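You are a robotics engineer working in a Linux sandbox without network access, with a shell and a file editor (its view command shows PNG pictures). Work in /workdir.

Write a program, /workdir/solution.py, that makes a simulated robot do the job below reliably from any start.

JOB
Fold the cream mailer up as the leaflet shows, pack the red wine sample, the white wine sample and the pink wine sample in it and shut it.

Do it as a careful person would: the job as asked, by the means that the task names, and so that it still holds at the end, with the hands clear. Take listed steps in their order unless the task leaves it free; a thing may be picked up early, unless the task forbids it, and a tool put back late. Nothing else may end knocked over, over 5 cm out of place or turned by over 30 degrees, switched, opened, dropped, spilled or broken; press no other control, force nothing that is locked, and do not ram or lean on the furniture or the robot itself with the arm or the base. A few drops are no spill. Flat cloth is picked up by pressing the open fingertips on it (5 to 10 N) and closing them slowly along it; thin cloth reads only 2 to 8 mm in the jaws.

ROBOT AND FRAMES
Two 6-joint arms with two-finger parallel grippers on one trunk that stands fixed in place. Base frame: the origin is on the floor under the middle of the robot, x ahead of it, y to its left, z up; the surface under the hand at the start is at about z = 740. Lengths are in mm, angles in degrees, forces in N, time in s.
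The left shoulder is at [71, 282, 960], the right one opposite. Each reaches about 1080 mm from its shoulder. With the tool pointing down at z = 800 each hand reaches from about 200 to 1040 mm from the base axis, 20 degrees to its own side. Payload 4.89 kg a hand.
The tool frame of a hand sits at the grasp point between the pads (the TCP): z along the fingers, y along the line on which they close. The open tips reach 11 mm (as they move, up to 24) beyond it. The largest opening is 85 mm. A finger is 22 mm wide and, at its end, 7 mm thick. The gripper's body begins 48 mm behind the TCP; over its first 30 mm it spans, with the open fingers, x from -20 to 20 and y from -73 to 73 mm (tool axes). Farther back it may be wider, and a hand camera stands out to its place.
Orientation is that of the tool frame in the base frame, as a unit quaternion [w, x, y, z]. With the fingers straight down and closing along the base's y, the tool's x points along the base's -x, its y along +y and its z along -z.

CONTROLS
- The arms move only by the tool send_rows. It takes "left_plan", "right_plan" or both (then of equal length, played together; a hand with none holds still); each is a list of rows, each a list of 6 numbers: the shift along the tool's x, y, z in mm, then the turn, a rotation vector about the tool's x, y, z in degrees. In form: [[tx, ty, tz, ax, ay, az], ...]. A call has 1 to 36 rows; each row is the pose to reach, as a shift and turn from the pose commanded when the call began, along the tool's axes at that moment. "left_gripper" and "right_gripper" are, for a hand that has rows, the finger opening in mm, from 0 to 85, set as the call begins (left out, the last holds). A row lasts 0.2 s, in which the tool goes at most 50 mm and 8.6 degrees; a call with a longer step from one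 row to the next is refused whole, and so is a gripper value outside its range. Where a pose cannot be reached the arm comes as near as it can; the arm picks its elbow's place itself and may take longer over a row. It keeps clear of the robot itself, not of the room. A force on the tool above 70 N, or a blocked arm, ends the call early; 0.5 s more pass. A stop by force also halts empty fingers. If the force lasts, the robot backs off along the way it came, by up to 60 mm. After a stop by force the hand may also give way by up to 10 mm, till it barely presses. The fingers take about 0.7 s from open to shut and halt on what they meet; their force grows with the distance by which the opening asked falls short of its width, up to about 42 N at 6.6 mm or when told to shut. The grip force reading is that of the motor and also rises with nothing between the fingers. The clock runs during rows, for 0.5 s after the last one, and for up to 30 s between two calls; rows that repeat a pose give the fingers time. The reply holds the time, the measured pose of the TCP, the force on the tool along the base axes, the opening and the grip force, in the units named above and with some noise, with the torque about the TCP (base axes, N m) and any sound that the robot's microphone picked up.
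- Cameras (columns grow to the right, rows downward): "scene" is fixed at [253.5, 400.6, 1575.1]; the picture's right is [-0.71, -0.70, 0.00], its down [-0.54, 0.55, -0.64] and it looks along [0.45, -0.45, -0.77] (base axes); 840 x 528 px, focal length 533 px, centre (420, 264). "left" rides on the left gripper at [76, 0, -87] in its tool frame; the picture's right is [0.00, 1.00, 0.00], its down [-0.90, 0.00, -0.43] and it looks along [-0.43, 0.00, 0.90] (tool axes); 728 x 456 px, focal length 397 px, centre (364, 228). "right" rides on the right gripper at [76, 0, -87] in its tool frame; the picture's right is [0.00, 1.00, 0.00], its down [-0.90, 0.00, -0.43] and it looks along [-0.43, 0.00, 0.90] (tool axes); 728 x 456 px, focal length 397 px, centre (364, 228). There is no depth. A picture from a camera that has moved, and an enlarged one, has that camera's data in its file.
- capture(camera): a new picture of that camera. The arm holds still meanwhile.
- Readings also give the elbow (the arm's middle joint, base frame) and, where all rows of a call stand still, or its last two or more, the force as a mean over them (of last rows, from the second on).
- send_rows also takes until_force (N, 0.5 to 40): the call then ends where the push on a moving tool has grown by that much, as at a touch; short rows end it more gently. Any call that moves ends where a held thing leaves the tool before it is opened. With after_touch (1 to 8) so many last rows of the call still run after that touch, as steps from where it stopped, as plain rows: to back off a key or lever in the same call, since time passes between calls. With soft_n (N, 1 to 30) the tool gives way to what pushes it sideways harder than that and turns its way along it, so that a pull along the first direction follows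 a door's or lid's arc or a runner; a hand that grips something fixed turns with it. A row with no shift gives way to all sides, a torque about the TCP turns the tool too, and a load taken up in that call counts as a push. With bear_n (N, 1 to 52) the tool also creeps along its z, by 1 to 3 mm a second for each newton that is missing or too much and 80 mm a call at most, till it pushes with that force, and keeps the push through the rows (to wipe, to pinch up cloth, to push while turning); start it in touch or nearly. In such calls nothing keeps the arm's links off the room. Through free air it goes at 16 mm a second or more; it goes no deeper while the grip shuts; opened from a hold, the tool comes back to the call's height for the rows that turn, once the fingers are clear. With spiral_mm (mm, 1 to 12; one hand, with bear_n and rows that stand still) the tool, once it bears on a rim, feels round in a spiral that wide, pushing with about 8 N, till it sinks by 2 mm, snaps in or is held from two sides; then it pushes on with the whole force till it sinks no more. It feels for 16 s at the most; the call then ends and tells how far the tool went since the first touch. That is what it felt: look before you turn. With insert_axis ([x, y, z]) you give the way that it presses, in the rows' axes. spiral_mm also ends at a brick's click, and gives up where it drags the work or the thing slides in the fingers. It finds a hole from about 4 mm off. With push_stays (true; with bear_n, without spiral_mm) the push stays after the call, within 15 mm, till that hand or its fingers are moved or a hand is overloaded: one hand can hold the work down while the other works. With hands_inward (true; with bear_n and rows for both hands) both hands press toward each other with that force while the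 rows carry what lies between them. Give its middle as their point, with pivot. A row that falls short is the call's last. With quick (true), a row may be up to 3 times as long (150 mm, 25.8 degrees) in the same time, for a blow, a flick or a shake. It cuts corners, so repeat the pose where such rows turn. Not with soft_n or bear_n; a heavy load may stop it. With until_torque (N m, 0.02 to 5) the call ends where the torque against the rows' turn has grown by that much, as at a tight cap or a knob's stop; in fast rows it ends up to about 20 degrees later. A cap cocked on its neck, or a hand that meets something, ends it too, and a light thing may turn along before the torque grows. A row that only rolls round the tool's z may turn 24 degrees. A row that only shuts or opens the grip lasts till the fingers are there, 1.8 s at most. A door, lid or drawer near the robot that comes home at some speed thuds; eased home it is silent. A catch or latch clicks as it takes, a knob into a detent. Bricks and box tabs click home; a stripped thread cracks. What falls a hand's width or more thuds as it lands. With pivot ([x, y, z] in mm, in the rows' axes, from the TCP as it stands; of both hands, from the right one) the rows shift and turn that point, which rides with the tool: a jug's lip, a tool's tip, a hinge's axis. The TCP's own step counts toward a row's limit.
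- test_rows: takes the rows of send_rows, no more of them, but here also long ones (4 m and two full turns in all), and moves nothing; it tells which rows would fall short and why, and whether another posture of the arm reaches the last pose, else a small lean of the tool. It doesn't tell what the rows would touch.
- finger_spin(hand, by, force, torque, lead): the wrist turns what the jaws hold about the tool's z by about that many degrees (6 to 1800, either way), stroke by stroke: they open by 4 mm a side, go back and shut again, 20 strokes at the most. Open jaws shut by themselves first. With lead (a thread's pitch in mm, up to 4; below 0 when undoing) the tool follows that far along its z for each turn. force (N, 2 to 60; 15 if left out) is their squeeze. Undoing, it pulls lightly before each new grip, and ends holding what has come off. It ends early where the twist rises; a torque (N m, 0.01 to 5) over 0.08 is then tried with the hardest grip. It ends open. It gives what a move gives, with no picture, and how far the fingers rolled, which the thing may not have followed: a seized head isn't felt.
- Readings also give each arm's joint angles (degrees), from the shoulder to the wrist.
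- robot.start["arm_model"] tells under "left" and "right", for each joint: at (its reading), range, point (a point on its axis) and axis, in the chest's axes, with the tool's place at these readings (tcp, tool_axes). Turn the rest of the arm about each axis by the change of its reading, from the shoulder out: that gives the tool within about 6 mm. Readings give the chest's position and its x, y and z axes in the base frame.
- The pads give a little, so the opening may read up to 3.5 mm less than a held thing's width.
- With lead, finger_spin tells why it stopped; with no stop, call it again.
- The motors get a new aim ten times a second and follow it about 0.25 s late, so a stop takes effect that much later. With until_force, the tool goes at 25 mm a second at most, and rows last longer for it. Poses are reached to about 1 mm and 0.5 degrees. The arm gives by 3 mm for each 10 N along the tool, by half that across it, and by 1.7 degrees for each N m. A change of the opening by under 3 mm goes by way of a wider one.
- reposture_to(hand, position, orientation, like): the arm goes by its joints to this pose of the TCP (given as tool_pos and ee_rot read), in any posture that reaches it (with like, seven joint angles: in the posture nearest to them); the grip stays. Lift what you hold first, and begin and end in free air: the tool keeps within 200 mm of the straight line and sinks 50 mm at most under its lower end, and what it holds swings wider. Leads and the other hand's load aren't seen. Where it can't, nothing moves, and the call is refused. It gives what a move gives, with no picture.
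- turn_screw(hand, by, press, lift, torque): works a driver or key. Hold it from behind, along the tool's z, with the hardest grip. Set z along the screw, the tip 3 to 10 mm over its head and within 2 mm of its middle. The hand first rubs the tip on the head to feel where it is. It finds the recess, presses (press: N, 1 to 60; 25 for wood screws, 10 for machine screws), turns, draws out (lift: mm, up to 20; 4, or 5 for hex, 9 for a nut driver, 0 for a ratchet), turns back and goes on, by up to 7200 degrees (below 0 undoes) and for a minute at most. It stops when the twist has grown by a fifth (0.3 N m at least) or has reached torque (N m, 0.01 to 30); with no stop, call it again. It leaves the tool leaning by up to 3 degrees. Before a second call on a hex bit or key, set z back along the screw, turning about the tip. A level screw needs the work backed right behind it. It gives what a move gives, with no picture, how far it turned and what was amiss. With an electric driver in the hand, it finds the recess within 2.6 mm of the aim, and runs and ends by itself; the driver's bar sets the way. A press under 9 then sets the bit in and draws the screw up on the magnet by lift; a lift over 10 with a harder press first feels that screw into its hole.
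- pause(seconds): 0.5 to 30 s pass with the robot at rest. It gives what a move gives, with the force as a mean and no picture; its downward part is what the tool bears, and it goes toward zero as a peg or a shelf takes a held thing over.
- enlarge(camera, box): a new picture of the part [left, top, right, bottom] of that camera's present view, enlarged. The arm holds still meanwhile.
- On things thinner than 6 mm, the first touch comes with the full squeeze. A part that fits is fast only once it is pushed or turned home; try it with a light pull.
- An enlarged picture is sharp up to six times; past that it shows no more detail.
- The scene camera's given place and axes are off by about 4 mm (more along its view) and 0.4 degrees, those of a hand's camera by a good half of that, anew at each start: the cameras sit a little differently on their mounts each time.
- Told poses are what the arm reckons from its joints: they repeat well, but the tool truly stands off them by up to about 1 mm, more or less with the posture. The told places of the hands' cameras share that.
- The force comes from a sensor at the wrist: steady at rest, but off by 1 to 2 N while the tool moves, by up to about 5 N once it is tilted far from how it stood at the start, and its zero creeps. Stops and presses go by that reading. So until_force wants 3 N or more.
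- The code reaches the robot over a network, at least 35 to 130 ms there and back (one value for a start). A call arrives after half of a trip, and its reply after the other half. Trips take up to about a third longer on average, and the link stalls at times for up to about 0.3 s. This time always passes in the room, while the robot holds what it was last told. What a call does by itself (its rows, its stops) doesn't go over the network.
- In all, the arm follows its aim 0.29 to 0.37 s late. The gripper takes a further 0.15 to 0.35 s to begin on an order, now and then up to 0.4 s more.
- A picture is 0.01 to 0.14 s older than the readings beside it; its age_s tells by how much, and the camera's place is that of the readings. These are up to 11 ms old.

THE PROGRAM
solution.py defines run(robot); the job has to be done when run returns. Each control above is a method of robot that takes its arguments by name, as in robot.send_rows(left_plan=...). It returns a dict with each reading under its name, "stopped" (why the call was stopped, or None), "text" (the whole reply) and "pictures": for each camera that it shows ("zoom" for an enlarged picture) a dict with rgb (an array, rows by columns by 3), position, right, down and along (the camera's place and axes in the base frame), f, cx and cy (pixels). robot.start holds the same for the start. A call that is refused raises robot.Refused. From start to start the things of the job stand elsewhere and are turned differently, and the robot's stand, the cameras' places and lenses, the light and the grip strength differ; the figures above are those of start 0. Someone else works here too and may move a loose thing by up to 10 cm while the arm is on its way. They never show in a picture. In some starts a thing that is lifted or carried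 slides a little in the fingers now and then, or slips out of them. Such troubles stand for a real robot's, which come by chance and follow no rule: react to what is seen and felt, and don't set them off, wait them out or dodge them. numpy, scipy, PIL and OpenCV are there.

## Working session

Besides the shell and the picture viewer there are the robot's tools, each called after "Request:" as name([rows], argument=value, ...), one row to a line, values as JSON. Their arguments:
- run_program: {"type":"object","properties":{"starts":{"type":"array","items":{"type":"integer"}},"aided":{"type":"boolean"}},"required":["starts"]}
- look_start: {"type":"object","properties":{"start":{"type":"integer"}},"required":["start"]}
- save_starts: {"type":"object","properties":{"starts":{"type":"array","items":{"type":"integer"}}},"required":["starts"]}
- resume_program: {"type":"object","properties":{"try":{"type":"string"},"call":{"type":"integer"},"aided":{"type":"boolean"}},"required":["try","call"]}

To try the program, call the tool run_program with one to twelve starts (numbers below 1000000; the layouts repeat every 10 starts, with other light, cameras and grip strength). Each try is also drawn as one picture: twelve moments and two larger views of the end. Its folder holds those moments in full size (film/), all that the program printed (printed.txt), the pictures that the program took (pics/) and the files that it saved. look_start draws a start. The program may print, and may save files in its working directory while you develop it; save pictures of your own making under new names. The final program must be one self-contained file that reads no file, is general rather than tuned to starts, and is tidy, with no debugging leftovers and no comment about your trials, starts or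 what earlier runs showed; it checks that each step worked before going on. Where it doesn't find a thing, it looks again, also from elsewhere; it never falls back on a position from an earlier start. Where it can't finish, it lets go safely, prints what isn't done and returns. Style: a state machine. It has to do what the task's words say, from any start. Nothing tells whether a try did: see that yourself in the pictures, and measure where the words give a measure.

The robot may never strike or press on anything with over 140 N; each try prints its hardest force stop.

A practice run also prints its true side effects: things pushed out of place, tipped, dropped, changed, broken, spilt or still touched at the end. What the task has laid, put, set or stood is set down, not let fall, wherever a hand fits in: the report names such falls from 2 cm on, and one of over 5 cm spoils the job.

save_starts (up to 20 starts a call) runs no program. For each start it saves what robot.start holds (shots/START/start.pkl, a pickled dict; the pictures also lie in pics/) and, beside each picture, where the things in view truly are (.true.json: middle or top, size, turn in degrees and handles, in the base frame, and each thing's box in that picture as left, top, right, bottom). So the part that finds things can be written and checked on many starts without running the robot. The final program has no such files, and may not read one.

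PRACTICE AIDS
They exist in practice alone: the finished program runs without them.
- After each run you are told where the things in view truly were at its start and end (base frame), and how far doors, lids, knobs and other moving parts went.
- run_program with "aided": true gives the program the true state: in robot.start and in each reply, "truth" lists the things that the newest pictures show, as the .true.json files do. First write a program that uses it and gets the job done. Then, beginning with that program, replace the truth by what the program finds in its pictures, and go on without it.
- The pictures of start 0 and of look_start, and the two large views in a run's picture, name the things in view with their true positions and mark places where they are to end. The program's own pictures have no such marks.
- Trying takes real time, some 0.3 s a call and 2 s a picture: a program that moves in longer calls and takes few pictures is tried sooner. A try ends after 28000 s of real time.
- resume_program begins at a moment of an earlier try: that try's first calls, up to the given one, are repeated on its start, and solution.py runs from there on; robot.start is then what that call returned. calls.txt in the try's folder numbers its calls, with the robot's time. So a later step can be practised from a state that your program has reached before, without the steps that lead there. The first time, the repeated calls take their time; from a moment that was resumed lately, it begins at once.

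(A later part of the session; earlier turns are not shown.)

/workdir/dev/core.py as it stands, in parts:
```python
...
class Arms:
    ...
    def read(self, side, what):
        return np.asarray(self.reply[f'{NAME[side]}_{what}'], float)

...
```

```bash
cd /workdir/dev; cat job.py; cat dbg.py
```

```text
# ---------------------------------------------------------------- the state machine

class Job(Placing, Folding, Packing, Shutting):
    """Each state does one step, checks it and names the next state. After a setback the same state is tried again."""

    def __init__(self, robot):
        super().__init__(robot)
        self.visits = Counter()
        self.lane = None
        self.berths = []

    def survey(self):
        views = self.overview(25 * ((self.visits['survey'] - 1) % 3))
        blank = search(Thing(MAILER, pose((800, 0, TABLE))), views[:2], 300, 20, range(0, 360, 6))
        self.calibrate(search(blank, views, 24, 8, range(-6, 7, 3)), views)
        self.edge = table_edge(views, 0)
        chart = Chart(views)
        self.room = chart.points, chart.share('green', 64) > 0.97
        self.bottles.update(find_bottles(views, self.edge))
        return 'make_room'

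    def goal(self, inward=OVERHANG):
        return pose((self.edge + inward, self.lane, TABLE), turn(Z, -90))

    def find_missing(self, wines):
        """Looks over the table for bottles whose place isn't known; failing that, from elsewhere."""
        for shift in (0, 40, -30):
            if set(wines) <= set(self.bottles):
                return
            self.bottles.update(find_bottles(self.overview(shift), self.edge))
        require(set(wines) <= set(self.bottles), 'a wine sample is not to be seen')

    def make_room(self):
        """Chooses the lane in which the box is folded, and takes out of the way what lies there."""
        def in_lane(lane):
            return [wine for wine, bottle in self.bottles.items() if self.off_lane(bottle.rim(), lane).min() < 0]

        def cost(lane):
            return sum(1 if self.free_spot(wine, lane, self.mailer.rim()) is not None else 9 for wine in in_lane(lane))
        self.find_missing(WINES)
        if self.lane is None:
            self.lane = min(range(-60, 61, 10), key=lambda lane: (cost(lane), abs(lane - self.box[1, 3] / 4)))
        swept = self.swept(self.goal())
        for wine, bottle in list(self.bottles.items()):
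            if wine in in_lane(self.lane) or KDTree(swept[:, :2]).query(bottle.rim()[:, :2])[0].min() < 12:
                self.move_aside(wine, self.lane, swept)
        return 'place_blank'

    def place_blank(self):
        goal = self.goal()
        for _ in range(9):
            self.observe()
            shift, turned = apart(self.box, goal)
            if shift < 20 and turned < 1.5 and self.overhangs():
                return 'align_cameras'
            if self.can_pull(goal):
                self.pull_blank(goal)
            elif turned > 12:
                self.turn_blank((-90 - heading_of(self.box) + 180) % 360 - 180)
            else:
                self.shove(self.squared(max(self.box[0, 3] + 8, goal[0, 3] + 15)))
        raise Setback("the blank does not come to the table's edge")

    def align_cameras(self):
        """The blank now lies where both cameras see it from several sides."""
        views = self.overview()
        self.observe()
        self.calibrate(self.mailer, views + self.views)
        return 'raise_back_wall'

    def keep_overhang(self):
        if not self.overhangs():
            self.shove(self.squared(self.edge + OVERHANG))
            self.observe()
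            require(self.overhangs(), "the mailer does not come back to the table's edge")

    def raise_back_wall(self):
        if self.angle('back wall') < 50:
            self.keep_overhang()
            if self.angle('back wall') < 15:
                self.loosen_back()
            self.fold({'back wall': 65}, self.back_wall)
        require(self.angle('back wall') > 50, 'the back wall does not stand')
        return 'raise_front_wall'

    def raise_front_wall(self):
        if self.angle('front wall') < 50:
            self.keep_overhang()
            self.fold({'front wall': 69}, self.front_wall)
        require(self.angle('front wall') > 50, 'the front wall does not stand')
        return 'fold_ears'

    def fold_ears(self):
        for side in NAME:
            folded = lambda: min(self.angle('front ear', side), self.angle('back ear', side)) > 60
            if not folded():
                self.keep_overhang()
                self.fold(sided(side, {'front ear': 82, 'back ear': 82}), self.ears, side)
            require(folded(), f'a {NAME[side]} ear is not folded in')
        self.keep_overhang()
        return 'raise_outer_walls'

    def raise_outer_walls(self):
        for side in (RIGHT, LEFT):
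            if self.angle('outer wall', side) < 35:
                self.fold(sided(side, {'outer wall': 45}), self.outer_wall, side)
            require(self.angle('outer wall', side) > 35, f'the {NAME[side]} outer wall does not stand')
        return 'roll_inner_walls'

    def roll_inner_walls(self):
        """One hand rolls a wall while the other holds the box: first by the far ears, then by the wall that is made."""
        a = self.arms
        unmade = lambda: [side for side in NAME if self.angle('outer wall', side) < 80]
        for side in set(NAME) - set(unmade()):
            self.grasp_wall(side)
        if len(unmade()) == 2:
            self.stand_walls(RIGHT)
            self.roll_wall(LEFT)
            self.lock_wall(LEFT)
            a.move(RIGHT, [a.shifted(RIGHT, 80 * Z), self.at(RIGHT, vec(190, -10, 190), -Z, X - Y)])
        for side in unmade():
            self.observe(sides=[side])
            self.roll_wall(side)
            self.lock_wall(side)
        self.carry_box(self.goal(np.clip(730 - self.edge, 60, 85)))
        self.observe()
        require(not unmade(), 'a side wall has come undone')
        return 'fetch_bottle'

    def next_berth(self):
        """To which side of the box the next bottle goes: the first away from where the second comes in, the last in the middle."""
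        if self.berths:
            return -sum(self.berths)
        return -self.hand_for(WINES[1]) if WINES[1] in self.bottles else RIGHT

    def fetch_bottle(self):
        wine = WINES[len(self.berths)]
        if wine in bottles_in(self.mailer, self.views):
            return 'stow_bottle'
        if wine not in self.bottles:
            self.find_missing([wine])
            self.observe()
        side, bottle, shift = self.hand_for(wine), self.bottles[wine].place, self.crowding(wine)
        if shift is not None:
            self.arms.move(side, [self.beside(side, 300)])
            self.drag(side, self.bottles.pop(wine).place, shift)
            self.arms.move(side, [self.beside(side, 300)])
        elif self.choose_grasp(side, bottle, UPRIGHT_GRASPS):
            self.lay(side, *self.pick(side, wine, UPRIGHT_GRASPS), self.next_berth())
        else:
            self.move_aside(wine, self.box[1, 3], self.mailer.rim())
        self.observe()
        return 'fetch_bottle'

    def stow_bottle(self):
        """Sees that the bottle leaves room for the next ones, the wings and the flap, and pushes it there if not."""
        wine = WINES[len(self.berths)]
        seen = bottles_in(self.mailer, self.views).get(wine)
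        if not seen:
            return 'fetch_bottle'
        lying = inv(self.box) @ seen.place
        u, v, skew = *lying[:2, 3], (heading_of(lying) + 90) % 180 - 90
        way = -sum(self.berths) if self.berths else int(np.copysign(1, u))
        side = RIGHT if u < 0 else LEFT
        self.visits[wine] += 1
        patient = self.visits[wine] < 6
        if patient and (v < -4 or abs(skew) > 25 or way * u < 15 * abs(way)):
            self.enter_box(side)
            self.drag(side, seen.place, self.box[:3, :3] @ vec(40 * way - u, 4 - v, 0), np.clip(-skew, -35, 35))
        elif patient and way and (abs(u) < BERTH - 8 or abs(skew) > 12):
            self.enter_box(side)
            self.nudge(side, seen.place, way)
        else:
            self.berths.append(way)
            return 'fetch_bottle' if len(self.berths) < len(WINES) else 'fold_wings'
        self.leave_box(side)
        self.observe()
        return 'stow_bottle'

    def fold_wings(self):
        for side in NAME:
            if self.angle('wing', side) < 75:
                self.fold(sided(side, {'wing': 87}), self.wing, side)
            require(self.angle('wing', side) > 75, f'the {NAME[side]} wing is not folded in')
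        return 'fold_tuck_flap'

    def fold_tuck_flap(self):
        if self.angle('tuck flap') < 20:
            self.fold({'tuck flap': FLAP_AT_REST}, self.crease_flap)
        require(self.angle('tuck flap') > 20, 'the tuck flap is not folded')
        return 'shut_lid'

    def shut_lid(self):
        if self.opening() > ENTERED:
            self.mailer = self.mailer.changed(angles={'tuck flap': FLAP_AT_REST})
        if self.opening() > 3:
            self.fold({'lid': 180 - self.angle('back wall'), 'tuck flap': 88}, self.close_lid)
        require(self.opening() <= 3, 'the lid does not stay shut')
        return None

    def run(self, state='survey'):
        recover = False
        while state:
            self.visits[state] += 1
            if self.visits[state] > (20 if 'bottle' in state else 6):
                return self.give_up(state)
            try:
                if recover:
                    self.withdraw()
                    if state != 'survey':
                        self.observe()
                state, recover = getattr(self, state)(), False
            except (Setback, self.arms.robot.Refused) as setback:
                print(f'{state}: {setback}')
                recover = True
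        print('The mailer is folded, packed and shut.')

    def give_up(self, state):
        print(f"Not done: {state.replace('_', ' ')}, and the steps after it.")
        try:
            self.withdraw()
        except (Setback, self.arms.robot.Refused) as setback:
            print(f'The hands are not clear: {setback}')


def run(robot):
    Job(robot).run()


# ================================================================ DEBUG WRAPPER
import time, pickle, base64, zlib, traceback
np.set_printoptions(precision=1, suppress=True, linewidth=250)
RESUME = None
STOP_AT = None
MAX_SETBACKS = 6
PEEK = False
def short(n):
    if n in ('cream mailer', 'floor'): return 'base'
    n = n.replace('cream mailer ', '').replace('lid wing', 'wing')
    return 'lid' if n == 'lid' else n.split()[0] if n.endswith('sample') else ''.join(w[0] for w in n.split())
class Spy:
    def __init__(s, robot):
        s.r, s.n, s.start, s.Refused = robot, 0, robot.start, robot.Refused
        s.truth, s.job, s.t0, s.t = {}, None, time.time(), 0
        s.out = open('trace.txt', 'w'); s.take(robot.start)
    def take(s, r):
        s.truth.update({short(t['name']): t for t in r.get('truth') or []})
        s.t = r.get('time_s', s.t)
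    def say(s, *a):
        print(f'#{s.n}', *a, file=s.out, flush=True)
        if a[0].startswith('!!'): print(f'#{s.n} t={s.t:.0f}', *a)
    def __getattr__(s, name):
        f = getattr(s.r, name)
        def call(**k):
            s.n += 1
            r = f(**k); s.take(r)
            if name == 'send_rows':
                Bi = inv(s.job.box) if s.job.mailer else np.eye(4)
                who = [fr.name for fr in traceback.extract_stack() if fr.name not in ('call', 'send', 'play', 'move')][-1]
                o = f"#{s.n} t={s.t:.0f} {who}"
                for h in NAME.values():
                    w, x, y, z = r[h + '_ee_rot']; g = r[h + '_finger_gap']
                    P = pose(r[h + '_tool_pos'], Rotation.from_quat([x, y, z, w]).as_matrix())
                    o += f" | {h[0]}{'*' if h + '_plan' in k else ''}{apply(Bi @ P, [0, 0, tip_length(min(g, 85))])} F{Bi[:3, :3] @ r[h + '_force']} g{g}"
                extra = [l[:150] for l in r['text'].split('\n') if not l.startswith(('time_s', 'left_', 'right_', 'chest', 'left joints allow', 'right joints allow'))]
                print(o, extra or '', file=s.out, flush=True)
                if who == 'lock_wall' and PEEK and min(r['left_finger_gap'] if 'left_plan' in k else r['right_finger_gap'], 85) < 13:
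                    s.n += 1; s.take(s.r.capture(camera='scene')); s.say('  peek', *[f"{n}={s.truth[n]['now']}" for n in ('lwt', 'liw', 'rwt', 'riw') if n in s.truth])
            return r
        return call
class Quit(BaseException): pass
class Dbg(Job):
    def __init__(s, robot):
        s.spy = Spy(robot); super().__init__(s.spy); s.spy.job = s; s.log = []; s.states = {}; s.shots = []; s.count = 0
    def view(s, side):
        v = super().view(side); v.n = s.spy.n
        s.shots.append(dict(n=v.n, side=side, tool=s.arms.measured(side), gap=s.arms.gap(side), mount=s.mounts[side], truth=dict(s.spy.truth),
                            who=traceback.extract_stack()[-2].name, mailer=s.mailer and (s.mailer.place, s.mailer.angles)))
        return v
    def versus(s, tag):
        T = s.spy.truth; b = T.get('base')
        o = f"{tag} box {s.box[:2, 3]} {heading_of(s.box):.1f}"
        if b: o += f" err {s.box[:2, 3] - b['centre'][:2]} {(heading_of(s.box) - b['yaw'] + 180) % 360 - 180:.1f}"
        A = {short(n): a for n, a in s.mailer.angles.items()}
        for n in sorted(set(A) | {n for n, t in T.items() if abs(t.get('now', 0)) > 3}):
            o += f" {n}={A.get(n, 0):.0f}" + (f"/{T[n]['now']:.0f}" if n in T else '')
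        s.spy.say(o)
    def bottles_versus(s):
        for n, b in s.bottles.items():
            t = s.spy.truth.get(n)
            s.spy.say(' ', n, b.place[:2, 3], round(heading_of(b.place)), t and ('err', b.place[:2, 3] - t['centre'][:2], round((heading_of(b.place) - t['yaw'] + 180) % 360 - 180)))
    def locate(s, views, expected, turned):
        t0 = time.time(); found = super().locate(views, expected, turned)
        s.log.append(dict(views=[v.n for v in views], expected=expected, before=(s.mailer.place, s.mailer.angles), found=(found.place, found.angles), truth=dict(s.spy.truth)))
        s.note = f's{support(found, views)} {time.time() - t0:.1f}s'
        return found
    def observe(s, *a, **k):
        super().observe(*a, **k); s.versus('observe ' + s.note); s.save()
    def save(s):
        pickle.dump(dict(log=s.log, shots=s.shots, states=s.states, edge=s.edge), open('log.pkl', 'wb'))
    def snapshot(s, name):
        thing = lambda t: t and (t.place, t.angles)
        keep = {k: v for k, v in s.__dict__.items() if k not in ('arms', 'spy', 'log', 'states', 'shots', 'views', 'mailer', 'bottles', 'room', 'note')}
        s.states[s.spy.n] = dict(state=name, keep=keep, mailer=thing(s.mailer), bottles={n: thing(b) for n, b in s.bottles.items()},
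                                 room=s.room and np.packbits(s.room[1]), aim=dict(s.arms.aim), truth=dict(s.spy.truth))
        s.states[s.spy.n] = pickle.loads(pickle.dumps(s.states[s.spy.n])); s.save()
    def restore(s, n, blob):
        d = pickle.loads(zlib.decompress(base64.b64decode(blob))); s.__dict__.update(d['keep']); s.spy.n = n; s.spy.truth = {**d['truth'], **s.spy.truth}
        s.mailer = d['mailer'] and Thing(MAILER, *d['mailer']); s.bottles = {n: Thing(BOTTLE, *b) for n, b in d['bottles'].items()}
        P = Chart([]).points; s.room = P, np.unpackbits(d['room'])[:P[..., 0].size].reshape(P.shape[:2]).astype(bool)
        s.arms.aim = d['aim']; s.visits = Counter(); s.count = 0; s.views = [s.view(h) for h in NAME]
        return d['state']
def logged(name):
    plain = getattr(Job, name)
    def state(s):
        if name == STOP_AT: raise Quit
        s.spy.say(f'== {name} ({time.time() - s.spy.t0:.0f} s real)'); s.snapshot(name)
        try:
            out = plain(s)
        except (Setback, s.spy.Refused) as e:
            s.spy.say('!! SETBACK', e, [f.name for f in traceback.extract_tb(e.__traceback__)][2:-1]); s.count += 1
            s.spy.capture(camera='scene')
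            s.save()
            if s.count > MAX_SETBACKS: raise Quit
            raise
        if name in ('survey', 'make_room', 'align_cameras'): s.versus(f'{name} edge {s.edge} lane {s.lane}'); s.bottles_versus()
        if name == 'stow_bottle': s.spy.say('  seen', [(w, (inv(s.box) @ b.place)[:2, 3], round(heading_of(inv(s.box) @ b.place))) for w, b in bottles_in(s.mailer, s.views).items()])
        if name == 'stow_bottle': s.spy.say('  truth', [(n, apply(inv(s.box), t['centre']), round(t['yaw'] - heading_of(s.box))) for n, t in s.spy.truth.items() if n in ('red', 'white', 'pink') and n not in s.bottles])
        return out
    setattr(Dbg, name, state)
for _n in 'survey make_room place_blank raise_back_wall raise_front_wall fold_ears raise_outer_walls roll_inner_walls fetch_bottle stow_bottle fold_wings shut_lid fold_tuck_flap align_cameras'.split():
    if hasattr(Job, _n): logged(_n)
def run(robot):
    job = Dbg(robot)
    try:
        job.run(job.restore(*RESUME)) if RESUME else job.run()
    except Quit:
        pass
    finally:
        job.save()
```

```bash
cd /workdir/dev; ./mk.sh core.py eyes.py bench.py st.py pk.py lid.py job.py; cp ../solution.py old/solution_v53.py; python3 - <<'E'
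import re,ast
src=open('/workdir/solution.py').read()
t=ast.parse(src)
names=set()
for n in ast.walk(t):
    if isinstance(n,(ast.FunctionDef,ast.ClassDef)): names.add(n.name)
for n in t.body:
    if isinstance(n,ast.Assign):
        for x in ast.walk(n.targets[0]):
            if isinstance(x,ast.Name): names.add(x.id)
for n in sorted(names):
    c=len(re.findall(r'\b'+n+r'\b',src))
    if c<2: print('unused',n)
print(max(map(len,src.split('\n'))), len(src.split('\n')))
E
```

```text
142 1446
```

Request:
run_program(starts=[100,101,102,103,104], aided=false)

```text
start 100: the program ran to its end; ended at 587 s after 309 calls; force stops 0; side effects: none; picture: runs/053_start100/film.png
truly, at the start (base frame, mm): cream mailer middle [753.0, -89.0, 741.0], turned -110.0 degrees; red wine sample middle [688.0, 323.0, 748.0], turned -172.0 degrees; cream mailer inside top [756.0, -90.0, 743.0], turned -110.0 degrees; white wine sample middle [891.0, 257.0, 748.0], turned -151.0 degrees; pink wine sample middle [807.0, -398.0, 748.0], turned 158.0 degrees; cream mailer left front ear middle [712.0, 60.0, 741.0], turned to -0.0 degrees (shut 90.0, open 0.0); cream mailer right inner wall middle [681.0, -283.0, 741.0], turned to 0.0 degrees (shut 90.0, open 0.0); cream mailer right wall top middle [694.0, -250.0, 741.0], turned to 0.0 degrees (shut 90.0, open 0.0); cream mailer left inner wall middle [824.0, 106.0, 741.0], turned to 0.0 degrees (shut 90.0, open 0.0); cream mailer left wall top middle [812.0, 72.0, 741.0], turned to 0.0 degrees (shut 90.0, open 0.0); cream mailer right front ear middle [625.0, -176.0, 741.0], turned to -0.0 degrees (shut 90.0, open 0.0); cream mailer right outer wall middle [706.0, -217.0, 741.0], turned to -0.0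 degrees (shut 90.0, open 0.0); cream mailer left outer wall middle [799.0, 39.0, 741.0], turned to -0.0 degrees (shut 90.0, open 0.0); cream mailer front wall middle [667.0, -58.0, 741.0], turned to 0.0 degrees (shut 90.0, open 0.0); cream mailer right back ear middle [793.0, -238.0, 741.0], turned to 0.0 degrees (shut 90.0, open 0.0); cream mailer left back ear middle [880.0, -1.0, 741.0], turned to 0.0 degrees (shut 90.0, open 0.0)
truly, at the end (base frame, mm): cream mailer left wall top middle [685.0, 40.0, 807.0], turned to 89.4 degrees (shut 90.0, open 0.0); cream mailer right wall top middle [689.0, -161.0, 806.0], turned to 92.7 degrees (shut 90.0, open 0.0); cream mailer left lid wing middle [687.0, 32.0, 782.0], turned to 89.0 degrees (shut 90.0, open 0.0); cream mailer right lid wing middle [691.0, -153.0, 781.0], turned to 89.0 degrees (shut 90.0, open 0.0); cream mailer left outer wall middle [685.0, 43.0, 774.0], turned to 89.6 degrees (shut 90.0, open 0.0); cream mailer right outer wall middle [689.0, -164.0, 774.0], turned to 89.6 degrees (shut 90.0, open 0.0); cream mailer left inner wall middle [685.0, 36.0, 775.0], turned to 90.0 degrees (shut 90.0, open 0.0); cream mailer right inner wall middle [689.0, -157.0, 774.0], turned to 86.6 degrees (shut 90.0, open 0.0); cream mailer lid middle [689.0, -60.0, 806.0], turned to 91.2 degrees (shut 90.0, open 0.0); cream mailer tuck flap middle [632.0, -62.0, 776.0], turned to 88.4 degrees (shut 90.0, open 0.0); cream mailer front wall middle [629.0, -62.0, 774.0], turned to 90.7 degrees (shut 90.0, open 0.0); cream mailer back wall middle [746.0, -59.0, 774.0], turned to 89.7 degrees (shut 90.0, open 0.0)
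truly, parts that move: cream mailer left front ear turns from 90 (shut) to 0 (open) degrees: -0 at the start, -2.2 to 161 on the way, 89.5 at the end; cream mailer right inner wall turns from 90 (shut) to 0 (open) degrees: 0 at the start, 0 to 109 on the way, 86.6 at the end; cream mailer right wall top turns from 90 (shut) to 0 (open) degrees: 0 at the start, 0 to 99.2 on the way, 92.7 at the end; cream mailer left inner wall turns from 90 (shut) to 0 (open) degrees: 0 at the start, 0 to 111.1 on the way, 90 at the end; cream mailer left wall top turns from 90 (shut) to 0 (open) degrees: 0 at the start, 0 to 90.7 on the way, 89.4 at the end; cream mailer right front ear turns from 90 (shut) to 0 (open) degrees: -0 at the start, -2.2 to 160 on the way, 89.5 at the end; cream mailer right outer wall turns from 90 (shut) to 0 (open) degrees: -0 at the start, -0 to 92.7 on the way, 89.6 at the end; cream mailer left outer wall turns from 90 (shut) to 0 (open) degrees: -0 at the start, -0 to 93.3 on the way, 89.6 at the end
The mailer is folded, packed and shut.

start 101: the program ran to its end; ended at 614 s after 317 calls; force stops 0; side effects: none; picture: runs/053_start101/film.png
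truly, at the start (base frame, mm): cream mailer middle [736.0, -152.0, 741.0], turned -91.0 degrees; red wine sample middle [775.0, 181.0, 748.0], turned 91.0 degrees; cream mailer inside top [740.0, -152.0, 743.0], turned -91.0 degrees; white wine sample middle [949.0, 209.0, 748.0], turned -85.0 degrees; pink wine sample middle [802.0, -473.0, 748.0], turned -7.0 degrees; cream mailer right front ear middle [644.0, -276.0, 741.0], turned to -0.0 degrees (shut 90.0, open 0.0); cream mailer right wall top middle [733.0, -324.0, 741.0], turned to 0.0 degrees (shut 90.0, open 0.0); cream mailer right inner wall middle [732.0, -359.0, 741.0], turned to 0.0 degrees (shut 90.0, open 0.0); cream mailer right outer wall middle [733.0, -288.0, 741.0], turned to -0.0 degrees (shut 90.0, open 0.0); cream mailer left inner wall middle [739.0, 55.0, 741.0], turned to 0.0 degrees (shut 90.0, open 0.0); cream mailer left front ear middle [648.0, -24.0, 741.0], turned to -0.0 degrees (shut 90.0, open 0.0); cream mailer left wall top middle [738.0, 20.0, 741.0], turned to 0.0 degrees (shut 90.0, open 0.0); cream mailer front wall middle [645.0, -150.0, 741.0], turned to 0.0 degrees (shut 90.0, open 0.0); cream mailer left outer wall middle [738.0, -16.0, 741.0], turned to -0.0 degrees (shut 90.0, open 0.0); cream mailer right back ear middle [823.0, -279.0, 741.0], turned to 0.0 degrees (shut 90.0, open 0.0); cream mailer back wall middle [827.0, -153.0, 741.0], turned to -0.0 degrees (shut 90.0, open 0.0)
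truly, at the end (base frame, mm): cream mailer left wall top middle [690.0, 50.0, 807.0], turned to 89.0 degrees (shut 90.0, open 0.0); cream mailer right wall top middle [695.0, -150.0, 806.0], turned to 93.0 degrees (shut 90.0, open 0.0); cream mailer left lid wing middle [693.0, 42.0, 781.0], turned to 89.1 degrees (shut 90.0, open 0.0); cream mailer right lid wing middle [697.0, -142.0, 781.0], turned to 89.1 degrees (shut 90.0, open 0.0); cream mailer left outer wall middle [690.0, 53.0, 774.0], turned to 89.6 degrees (shut 90.0, open 0.0); cream mailer right outer wall middle [695.0, -154.0, 774.0], turned to 89.6 degrees (shut 90.0, open 0.0); cream mailer left inner wall middle [691.0, 46.0, 775.0], turned to 90.4 degrees (shut 90.0, open 0.0); cream mailer right inner wall middle [695.0, -147.0, 774.0], turned to 86.4 degrees (shut 90.0, open 0.0); cream mailer lid middle [695.0, -50.0, 805.0], turned to 92.0 degrees (shut 90.0, open 0.0); cream mailer tuck flap middle [638.0, -51.0, 774.0], turned to 87.5 degrees (shut 90.0, open 0.0); cream mailer front wall middle [635.0, -52.0, 774.0], turned to 90.7 degrees (shut 90.0, open 0.0); cream mailer back wall middle [752.0, -49.0, 774.0], turned to 89.7 degrees (shut 90.0, open 0.0)
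truly, parts that move: cream mailer right front ear turns from 90 (shut) to 0 (open) degrees: -0 at the start, -3.2 to 159.6 on the way, 89.5 at the end; cream mailer right wall top turns from 90 (shut) to 0 (open) degrees: 0 at the start, 0 to 99.2 on the way, 93 at the end; cream mailer right inner wall turns from 90 (shut) to 0 (open) degrees: 0 at the start, 0 to 109.2 on the way, 86.4 at the end; cream mailer right outer wall turns from 90 (shut) to 0 (open) degrees: -0 at the start, -0 to 92.4 on the way, 89.6 at the end; cream mailer left inner wall turns from 90 (shut) to 0 (open) degrees: 0 at the start, 0 to 110.8 on the way, 90.4 at the end; cream mailer left front ear turns from 90 (shut) to 0 (open) degrees: -0 at the start, -3.2 to 159.6 on the way, 89.5 at the end; cream mailer left wall top turns from 90 (shut) to 0 (open) degrees: 0 at the start, 0 to 90.4 on the way, 89 at the end; cream mailer front wall turns from 90 (shut) to 0 (open) degrees: 0 at the start, 0 to 136.4 on the way, 90.7 at the end
The mailer is folded, packed and shut.

start 102: the program ran to its end; ended at 619 s after 335 calls; force stops 0; side effects: none; picture: runs/053_start102/film.png
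truly, at the start (base frame, mm): cream mailer middle [756.0, 189.0, 741.0], turned -65.0 degrees; red wine sample middle [732.0, 491.0, 748.0], turned 166.0 degrees; cream mailer inside top [760.0, 191.0, 743.0], turned -65.0 degrees; white wine sample middle [895.0, 527.0, 748.0], turned -65.0 degrees; pink wine sample middle [846.0, -189.0, 748.0], turned -47.0 degrees; cream mailer right front ear middle [729.0, 37.0, 741.0], turned to -0.0 degrees (shut 90.0, open 0.0); cream mailer left front ear middle [621.0, 265.0, 741.0], turned to -0.0 degrees (shut 90.0, open 0.0); cream mailer right inner wall middle [844.0, 2.0, 741.0], turned to 0.0 degrees (shut 90.0, open 0.0); cream mailer right wall top middle [829.0, 33.0, 741.0], turned to 0.0 degrees (shut 90.0, open 0.0); cream mailer left inner wall middle [668.0, 376.0, 741.0], turned to 0.0 degrees (shut 90.0, open 0.0); cream mailer right outer wall middle [814.0, 66.0, 741.0], turned to -0.0 degrees (shut 90.0, open 0.0); cream mailer front wall middle [674.0, 150.0, 741.0], turned to 0.0 degrees (shut 90.0, open 0.0); cream mailer left wall top middle [683.0, 344.0, 741.0], turned to 0.0 degrees (shut 90.0, open 0.0); cream mailer left outer wall middle [698.0, 312.0, 741.0], turned to -0.0 degrees (shut 90.0, open 0.0); cream mailer right back ear middle [891.0, 113.0, 741.0], turned to 0.0 degrees (shut 90.0, open 0.0); cream mailer left back ear middle [784.0, 341.0, 741.0], turned to 0.0 degrees (shut 90.0, open 0.0)
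truly, at the end (base frame, mm): cream mailer left wall top middle [685.0, 149.0, 807.0], turned to 84.1 degrees (shut 90.0, open 0.0); cream mailer right wall top middle [692.0, -52.0, 807.0], turned to 89.2 degrees (shut 90.0, open 0.0); cream mailer left lid wing middle [691.0, 141.0, 781.0], turned to 89.1 degrees (shut 90.0, open 0.0); cream mailer right lid wing middle [698.0, -44.0, 781.0], turned to 89.1 degrees (shut 90.0, open 0.0); cream mailer right front ear middle [658.0, -53.0, 774.0], turned to 89.5 degrees (shut 90.0, open 0.0); cream mailer left outer wall middle [685.0, 152.0, 774.0], turned to 89.6 degrees (shut 90.0, open 0.0); cream mailer left front ear middle [651.0, 147.0, 774.0], turned to 89.5 degrees (shut 90.0, open 0.0); cream mailer right outer wall middle [692.0, -55.0, 774.0], turned to 89.5 degrees (shut 90.0, open 0.0); cream mailer left inner wall middle [685.0, 145.0, 775.0], turned to 95.2 degrees (shut 90.0, open 0.0); cream mailer right inner wall middle [692.0, -48.0, 775.0], turned to 90.1 degrees (shut 90.0, open 0.0); cream mailer lid middle [694.0, 49.0, 805.0], turned to 95.1 degrees (shut 90.0, open 0.0); cream mailer tuck flap middle [635.0, 47.0, 774.0], turned to 83.9 degrees (shut 90.0, open 0.0); cream mailer front wall middle [628.0, 46.0, 774.0], turned to 86.9 degrees (shut 90.0, open 0.0); cream mailer back wall middle [749.0, 51.0, 774.0], turned to 86.4 degrees (shut 90.0, open 0.0)
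truly, parts that move: cream mailer right front ear turns from 90 (shut) to 0 (open) degrees: -0 at the start, -2.7 to 161.7 on the way, 89.5 at the end; cream mailer left front ear turns from 90 (shut) to 0 (open) degrees: -0 at the start, -2.7 to 162.1 on the way, 89.5 at the end; cream mailer right inner wall turns from 90 (shut) to 0 (open) degrees: 0 at the start, 0 to 109.8 on the way, 90.1 at the end; cream mailer right wall top turns from 90 (shut) to 0 (open) degrees: 0 at the start, 0 to 90.6 on the way, 89.2 at the end; cream mailer left inner wall turns from 90 (shut) to 0 (open) degrees: 0 at the start, 0 to 110.1 on the way, 95.2 at the end; cream mailer right outer wall turns from 90 (shut) to 0 (open) degrees: -0 at the start, -0 to 92.9 on the way, 89.5 at the end; cream mailer front wall turns from 90 (shut) to 0 (open) degrees: 0 at the start, 0 to 136 on the way, 86.9 at the end; cream mailer left wall top turns from 90 (shut) to 0 (open) degrees: 0 at the start, 0 to 85.3 on the way, 84.1 at the end
The mailer is folded, packed and shut.

start 103: the program ran to its end; ended at 604 s after 309 calls; force stops 0; side effects: none; picture: runs/053_start103/film.png
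truly, at the start (base frame, mm): cream mailer middle [714.0, 83.0, 741.0], turned -84.0 degrees; red wine sample middle [801.0, 374.0, 748.0], turned -155.0 degrees; cream mailer inside top [718.0, 84.0, 743.0], turned -84.0 degrees; white wine sample middle [1004.0, 289.0, 748.0], turned -152.0 degrees; pink wine sample middle [980.0, -104.0, 748.0], turned -32.0 degrees; cream mailer right inner wall middle [737.0, -123.0, 741.0], turned to 0.0 degrees (shut 90.0, open 0.0); cream mailer left front ear middle [611.0, 198.0, 741.0], turned to -0.0 degrees (shut 90.0, open 0.0); cream mailer right wall top middle [734.0, -88.0, 741.0], turned to 0.0 degrees (shut 90.0, open 0.0); cream mailer right front ear middle [639.0, -52.0, 741.0], turned to -0.0 degrees (shut 90.0, open 0.0); cream mailer right outer wall middle [730.0, -52.0, 741.0], turned to -0.0 degrees (shut 90.0, open 0.0); cream mailer left inner wall middle [691.0, 289.0, 741.0], turned to 0.0 degrees (shut 90.0, open 0.0); cream mailer left wall top middle [695.0, 254.0, 741.0], turned to 0.0 degrees (shut 90.0, open 0.0); cream mailer left outer wall middle [699.0, 218.0, 741.0], turned to -0.0 degrees (shut 90.0, open 0.0); cream mailer right back ear middle [818.0, -32.0, 741.0], turned to 0.0 degrees (shut 90.0, open 0.0); cream mailer front wall middle [624.0, 73.0, 741.0], turned to 0.0 degrees (shut 90.0, open 0.0); cream mailer left back ear middle [789.0, 218.0, 741.0], turned to 0.0 degrees (shut 90.0, open 0.0)
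truly, at the end (base frame, mm): cream mailer middle [691.0, 18.0, 741.0], turned -90.0 degrees; red wine sample middle [692.0, -49.0, 751.0], turned -90.0 degrees; white wine sample middle [690.0, 87.0, 751.0], turned -89.0 degrees; cream mailer left wall top middle [691.0, 119.0, 807.0], turned to 87.8 degrees (shut 90.0, open 0.0); cream mailer right wall top middle [692.0, -82.0, 807.0], turned to 84.0 degrees (shut 90.0, open 0.0); cream mailer left lid wing middle [688.0, 111.0, 792.0], turned to 89.1 degrees (shut 90.0, open 0.0); cream mailer right lid wing middle [690.0, -74.0, 792.0], turned to 88.9 degrees (shut 90.0, open 0.0); cream mailer left outer wall middle [691.0, 122.0, 774.0], turned to 89.6 degrees (shut 90.0, open 0.0); cream mailer right outer wall middle [692.0, -85.0, 774.0], turned to 89.6 degrees (shut 90.0, open 0.0); cream mailer right inner wall middle [692.0, -78.0, 775.0], turned to 95.3 degrees (shut 90.0, open 0.0); cream mailer lid middle [693.0, 18.0, 816.0], turned to 80.0 degrees (shut 90.0, open 0.0); cream mailer tuck flap middle [637.0, 18.0, 796.0], turned to 98.3 degrees (shut 90.0, open 0.0); cream mailer front wall middle [633.0, 18.0, 774.0], turned to 90.6 degrees (shut 90.0, open 0.0); cream mailer back wall middle [750.0, 19.0, 774.0], turned to 90.4 degrees (shut 90.0, open 0.0)
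truly, parts that move: cream mailer right inner wall turns from 90 (shut) to 0 (open) degrees: 0 at the start, 0 to 110.5 on the way, 95.3 at the end; cream mailer left front ear turns from 90 (shut) to 0 (open) degrees: -0 at the start, -4 to 159.3 on the way, 89.5 at the end; cream mailer right wall top turns from 90 (shut) to 0 (open) degrees: 0 at the start, 0 to 91.4 on the way, 84 at the end; cream mailer right front ear turns from 90 (shut) to 0 (open) degrees: -0 at the start, -4 to 160.1 on the way, 89.5 at the end; cream mailer right outer wall turns from 90 (shut) to 0 (open) degrees: -0 at the start, -0 to 93.9 on the way, 89.6 at the end; cream mailer left inner wall turns from 90 (shut) to 0 (open) degrees: 0 at the start, 0 to 108.9 on the way, 91.6 at the end; cream mailer left wall top turns from 90 (shut) to 0 (open) degrees: 0 at the start, 0 to 98.9 on the way, 87.8 at the end; cream mailer left outer wall turns from 90 (shut) to 0 (open) degrees: -0 at the start, -0 to 92.7 on the way, 89.6 at the end
The mailer is folded, packed and shut.

start 104: the program ran to its end; ended at 666 s after 373 calls; force stops 0; side effects: none; picture: runs/053_start104/film.png
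truly, at the start (base frame, mm): cream mailer middle [766.0, 79.0, 741.0], turned -130.0 degrees; red wine sample middle [706.0, 307.0, 748.0], turned -44.0 degrees; cream mailer inside top [769.0, 77.0, 743.0], turned -130.0 degrees; white wine sample middle [865.0, 364.0, 748.0], turned 134.0 degrees; pink wine sample middle [812.0, -312.0, 748.0], turned 143.0 degrees; cream mailer right inner wall middle [633.0, -80.0, 741.0], turned to 0.0 degrees (shut 90.0, open 0.0); cream mailer right wall top middle [656.0, -53.0, 741.0], turned to -0.0 degrees (shut 90.0, open 0.0); cream mailer front wall middle [696.0, 137.0, 741.0], turned to 0.0 degrees (shut 90.0, open 0.0); cream mailer left front ear middle [778.0, 233.0, 741.0], turned to -0.0 degrees (shut 90.0, open 0.0); cream mailer right outer wall middle [679.0, -25.0, 741.0], turned to -0.0 degrees (shut 90.0, open 0.0); cream mailer right back ear middle [754.0, -75.0, 741.0], turned to 0.0 degrees (shut 90.0, open 0.0); cream mailer right front ear middle [616.0, 40.0, 741.0], turned to -0.0 degrees (shut 90.0, open 0.0); cream mailer right lid wing middle [830.0, -126.0, 741.0], turned to 0.0 degrees (shut 90.0, open 0.0); cream mailer left outer wall middle [853.0, 184.0, 741.0], turned to -0.0 degrees (shut 90.0, open 0.0); cream mailer left wall top middle [876.0, 211.0, 741.0], turned to 0.0 degrees (shut 90.0, open 0.0)
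truly, at the end (base frame, mm): cream mailer left wall top middle [698.0, 119.0, 807.0], turned to 89.9 degrees (shut 90.0, open 0.0); cream mailer right wall top middle [698.0, -82.0, 806.0], turned to 92.5 degrees (shut 90.0, open 0.0); cream mailer left lid wing middle [700.0, 111.0, 781.0], turned to 89.0 degrees (shut 90.0, open 0.0); cream mailer right lid wing middle [700.0, -74.0, 781.0], turned to 89.0 degrees (shut 90.0, open 0.0); cream mailer left outer wall middle [698.0, 122.0, 774.0], turned to 89.6 degrees (shut 90.0, open 0.0); cream mailer right outer wall middle [698.0, -85.0, 774.0], turned to 89.6 degrees (shut 90.0, open 0.0); cream mailer left inner wall middle [698.0, 115.0, 775.0], turned to 89.4 degrees (shut 90.0, open 0.0); cream mailer right inner wall middle [698.0, -78.0, 774.0], turned to 86.9 degrees (shut 90.0, open 0.0); cream mailer lid middle [700.0, 18.0, 805.0], turned to 91.7 degrees (shut 90.0, open 0.0); cream mailer tuck flap middle [643.0, 18.0, 775.0], turned to 87.9 degrees (shut 90.0, open 0.0); cream mailer front wall middle [640.0, 18.0, 774.0], turned to 90.7 degrees (shut 90.0, open 0.0); cream mailer back wall middle [757.0, 18.0, 774.0], turned to 89.3 degrees (shut 90.0, open 0.0)
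truly, parts that move: cream mailer right inner wall turns from 90 (shut) to 0 (open) degrees: 0 at the start, 0 to 108.4 on the way, 86.9 at the end; cream mailer right wall top turns from 90 (shut) to 0 (open) degrees: -0 at the start, -0 to 99.2 on the way, 92.5 at the end; cream mailer front wall turns from 90 (shut) to 0 (open) degrees: 0 at the start, 0 to 137.3 on the way, 90.7 at the end; cream mailer left front ear turns from 90 (shut) to 0 (open) degrees: -0 at the start, -4.8 to 159.4 on the way, 89.5 at the end; cream mailer right outer wall turns from 90 (shut) to 0 (open) degrees: -0 at the start, -0 to 93 on the way, 89.6 at the end; cream mailer right back ear turns from 90 (shut) to 0 (open) degrees: 0 at the start, -0.1 to 156.3 on the way, 89.5 at the end; cream mailer right front ear turns from 90 (shut) to 0 (open) degrees: -0 at the start, -4.8 to 157.9 on the way, 89.5 at the end; cream mailer right lid wing turns from 90 (shut) to 0 (open) degrees: 0 at the start, -0.6 to 167.4 on the way, 89 at the end
fetch_bottle: the red wine is not where it was
The mailer is folded, packed and shut.
```

View /workdir/runs/053_start103/film.png

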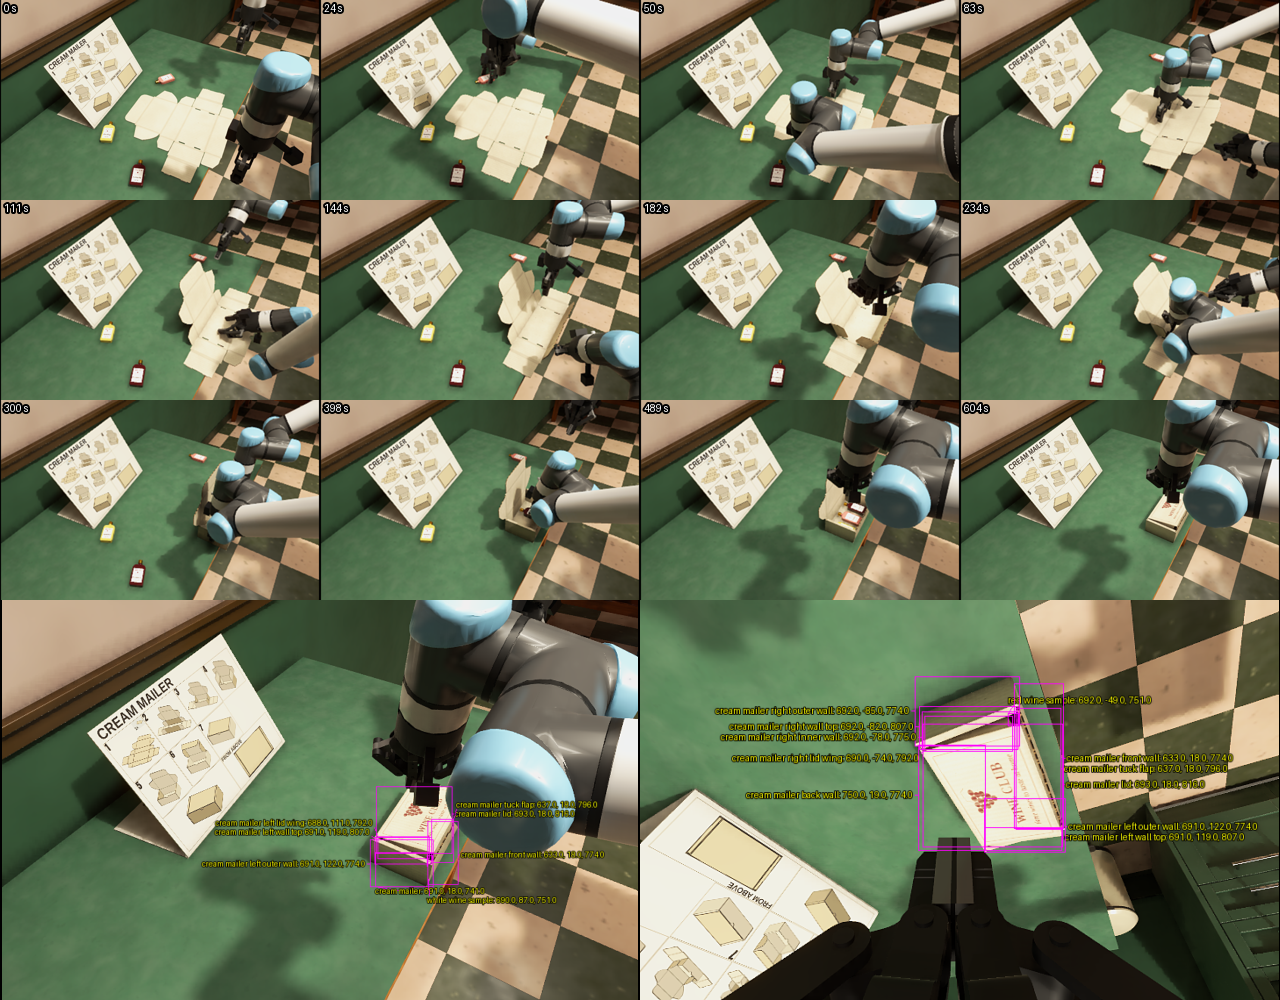

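```bash
cd /workdir/runs/053_start103; ls; ls pics | tail -12; tail -25 calls.txt | cut -c1-260; cat printed.txt | tail -5 | cut -c1-300
```

```text
calls.txt
film
film.png
pics
printed.txt
solution.py
326_right.json
326_right.png
336_left.json
336_left.png
337_right.json
337_right.png
339_right.json
339_right.png
353_left.json
353_left.png
354_right.json
354_right.png
285 553.5 s send_rows
286 554.8 s send_rows
287 559.3 s send_rows
288 561.8 s send_rows
289 563.8 s send_rows
290 565.9 s send_rows
291 568.8 s send_rows
292 569.0 s capture
293 569.1 s capture
294 572.9 s send_rows
295 573.1 s capture
296 576.8 s send_rows
297 578.2 s send_rows
298 579.3 s send_rows
299 582.3 s send_rows
300 586.6 s send_rows
301 588.5 s send_rows
302 589.9 s send_rows
303 594.0 s send_rows
304 595.6 s send_rows
305 597.3 s send_rows
306 599.4 s send_rows
307 603.2 s send_rows
308 603.4 s capture
309 603.5 s capture
The mailer is folded, packed and shut.
```

```bash
cd /workdir/dev; ./mkd.sh; cat mkd.sh; cat res.py; grep -n "seen\|truth" ../runs/052_start3[025]/trace.txt | cut -c1-250
```

```text
#!/bin/bash
# mkd.sh [python lines appended]
cd /workdir/dev; cat core.py eyes.py bench.py st.py pk.py lid.py job.py dbg.py > ../solution.py
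for l in "$@"; do echo "$l" >> ../solution.py; done; python3 -m py_compile ../solution.py
"""res.py rundir [call]: lists states, or prints the RESUME line"""
import sys,pickle,zlib,base64
S=pickle.load(open(f'/workdir/runs/{sys.argv[1]}/log.pkl','rb'))['states']
if len(sys.argv)<3: print({n:d['state'] for n,d in S.items()})
else: n=int(sys.argv[2]); print(f"RESUME = ({n}, {base64.b64encode(zlib.compress(pickle.dumps(S[n]))).decode()!r})")
../runs/052_start30/trace.txt:194:#209   seen [('red', array([62.,  7.]), 0)]
../runs/052_start30/trace.txt:195:#209   truth [('red', array([62.3,  5.5, 11. ]), -1)]
../runs/052_start30/trace.txt:219:#236   seen [('red', array([62.,  7.]), 0), ('white', array([-63.,   6.]), 0)]
../runs/052_start30/trace.txt:220:#236   truth [('red', array([61.9,  5.9, 11. ]), -1), ('white', array([-63.3,   4.2,  11. ]), 2)]
../runs/052_start30/trace.txt:240:#259   seen [('red', array([63.,  7.]), 0), ('white', array([-64.,   5.]), -4), ('pink', array([-2.,  6.]), 176)]
../runs/052_start30/trace.txt:241:#259   truth [('red', array([63. ,  5.7, 11. ]), -1), ('white', array([-65.2,   4.2,  11. ]), 2), ('pink', array([-1.1,  6.4, 11. ]), 181)]
../runs/052_start32/trace.txt:213:#234   seen [('red', array([63.,  4.]), 180)]
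../runs/052_start32/trace.txt:214:#234   truth [('red', array([62.2,  5. , 11. ]), 180)]
../runs/052_start32/trace.txt:238:#261   seen [('red', array([62.,  4.]), 180), ('white', array([-64.,   5.]), -4)]
../runs/052_start32/trace.txt:239:#261   truth [('red', array([62.2,  4.8, 11. ]), 180), ('white', array([-63. ,   3.2,  11. ]), 1)]
../runs/052_start32/trace.txt:259:#284   seen [('red', array([65.,  5.]), 180), ('white', array([-65.,   6.]), -4), ('pink', array([2., 5.]), 0)]
../runs/052_start32/trace.txt:260:#284   truth [('red', array([65.6,  6.2, 11. ]), 182), ('white', array([-65.7,   3.8,  11. ]), 1), ('pink', array([ 0.4,  3.9, 11. ]), 0)]
../runs/052_start35/trace.txt:207:#228   seen [('red', array([64.,  3.]), 180)]
../runs/052_start35/trace.txt:208:#228   truth [('red', array([63.5,  4.8, 11. ]), 182)]
../runs/052_start35/trace.txt:246:#285   seen [('red', array([63.,  3.]), 180), ('white', array([-62.,   4.]), 180)]
../runs/052_start35/trace.txt:247:#285   truth [('red', array([63.8,  4.5, 11. ]), 182), ('white', array([-62.3,   4.6,  11. ]), 177)]
../runs/052_start35/trace.txt:270:#314   seen [('red', array([64.,  3.]), 180), ('pink', array([-2.,  4.]), 0), ('white', array([-66.,   4.]), 176)]
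../runs/052_start35/trace.txt:271:#314   truth [('red', array([64.7,  4.5, 11. ]), 182), ('white', array([-66.3,   5.8,  11. ]), 174), ('pink', array([-1.4,  2.7, 11. ]), 0)]
```

Request:
run_program(starts=[103], aided=true)

```text
start 103: the program ran to its end; ended at 641 s after 334 calls; force stops 0; side effects: none; picture: runs/054_start103/film.png
truly, at the start (base frame, mm): cream mailer middle [714.0, 83.0, 741.0], turned -84.0 degrees; red wine sample middle [801.0, 374.0, 748.0], turned -155.0 degrees; cream mailer inside top [718.0, 84.0, 743.0], turned -84.0 degrees; white wine sample middle [1004.0, 289.0, 748.0], turned -152.0 degrees; pink wine sample middle [980.0, -104.0, 748.0], turned -32.0 degrees; cream mailer right inner wall middle [737.0, -123.0, 741.0], turned to 0.0 degrees (shut 90.0, open 0.0); cream mailer left front ear middle [611.0, 198.0, 741.0], turned to -0.0 degrees (shut 90.0, open 0.0); cream mailer right wall top middle [734.0, -88.0, 741.0], turned to 0.0 degrees (shut 90.0, open 0.0); cream mailer right front ear middle [639.0, -52.0, 741.0], turned to -0.0 degrees (shut 90.0, open 0.0); cream mailer right outer wall middle [730.0, -52.0, 741.0], turned to -0.0 degrees (shut 90.0, open 0.0); cream mailer left inner wall middle [691.0, 289.0, 741.0], turned to 0.0 degrees (shut 90.0, open 0.0); cream mailer left wall top middle [695.0, 254.0, 741.0], turned to 0.0 degrees (shut 90.0, open 0.0); cream mailer left outer wall middle [699.0, 218.0, 741.0], turned to -0.0 degrees (shut 90.0, open 0.0); cream mailer right back ear middle [818.0, -32.0, 741.0], turned to 0.0 degrees (shut 90.0, open 0.0); cream mailer front wall middle [624.0, 73.0, 741.0], turned to 0.0 degrees (shut 90.0, open 0.0); cream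 mailer left back ear middle [789.0, 218.0, 741.0], turned to 0.0 degrees (shut 90.0, open 0.0)
truly, at the end (base frame, mm): cream mailer left wall top middle [702.0, 121.0, 807.0], turned to 88.2 degrees (shut 90.0, open 0.0); cream mailer right wall top middle [702.0, -79.0, 807.0], turned to 83.5 degrees (shut 90.0, open 0.0); cream mailer left lid wing middle [706.0, 113.0, 780.0], turned to 89.1 degrees (shut 90.0, open 0.0); cream mailer right lid wing middle [705.0, -72.0, 780.0], turned to 89.1 degrees (shut 90.0, open 0.0); cream mailer left outer wall middle [702.0, 124.0, 774.0], turned to 89.6 degrees (shut 90.0, open 0.0); cream mailer right outer wall middle [702.0, -83.0, 774.0], turned to 89.6 degrees (shut 90.0, open 0.0); cream mailer left inner wall middle [702.0, 117.0, 775.0], turned to 91.2 degrees (shut 90.0, open 0.0); cream mailer right inner wall middle [702.0, -76.0, 775.0], turned to 95.9 degrees (shut 90.0, open 0.0); cream mailer lid middle [705.0, 21.0, 804.0], turned to 93.6 degrees (shut 90.0, open 0.0); cream mailer front wall middle [643.0, 21.0, 774.0], turned to 89.7 degrees (shut 90.0, open 0.0); cream mailer tuck flap middle [648.0, 21.0, 773.0], turned to 85.8 degrees (shut 90.0, open 0.0); cream mailer back wall middle [761.0, 21.0, 774.0], turned to 88.7 degrees (shut 90.0, open 0.0)
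truly, parts that move: cream mailer right inner wall turns from 90 (shut) to 0 (open) degrees: 0 at the start, 0 to 109.9 on the way, 95.9 at the end; cream mailer left front ear turns from 90 (shut) to 0 (open) degrees: -0 at the start, -4.6 to 159.3 on the way, 89.5 at the end; cream mailer right wall top turns from 90 (shut) to 0 (open) degrees: 0 at the start, 0 to 91.4 on the way, 83.5 at the end; cream mailer right front ear turns from 90 (shut) to 0 (open) degrees: -0 at the start, -4.6 to 159.4 on the way, 89.5 at the end; cream mailer right outer wall turns from 90 (shut) to 0 (open) degrees: -0 at the start, -0 to 94.2 on the way, 89.6 at the end; cream mailer left inner wall turns from 90 (shut) to 0 (open) degrees: 0 at the start, 0 to 109.1 on the way, 91.2 at the end; cream mailer left wall top turns from 90 (shut) to 0 (open) degrees: 0 at the start, 0 to 99.1 on the way, 88.2 at the end; cream mailer left outer wall turns from 90 (shut) to 0 (open) degrees: -0 at the start, -0 to 92.2 on the way, 89.6 at the end
#20 t=31 !! SETBACK a move was stopped: stopped in row 10 (right hand): the held thing left the tool; the commanded pose is now the measured one ['move_aside', 'move', 'play']
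make_room: a move was stopped: stopped in row 10 (right hand): the held thing left the tool; the commanded pose is now the measured one
The mailer is folded, packed and shut.
```

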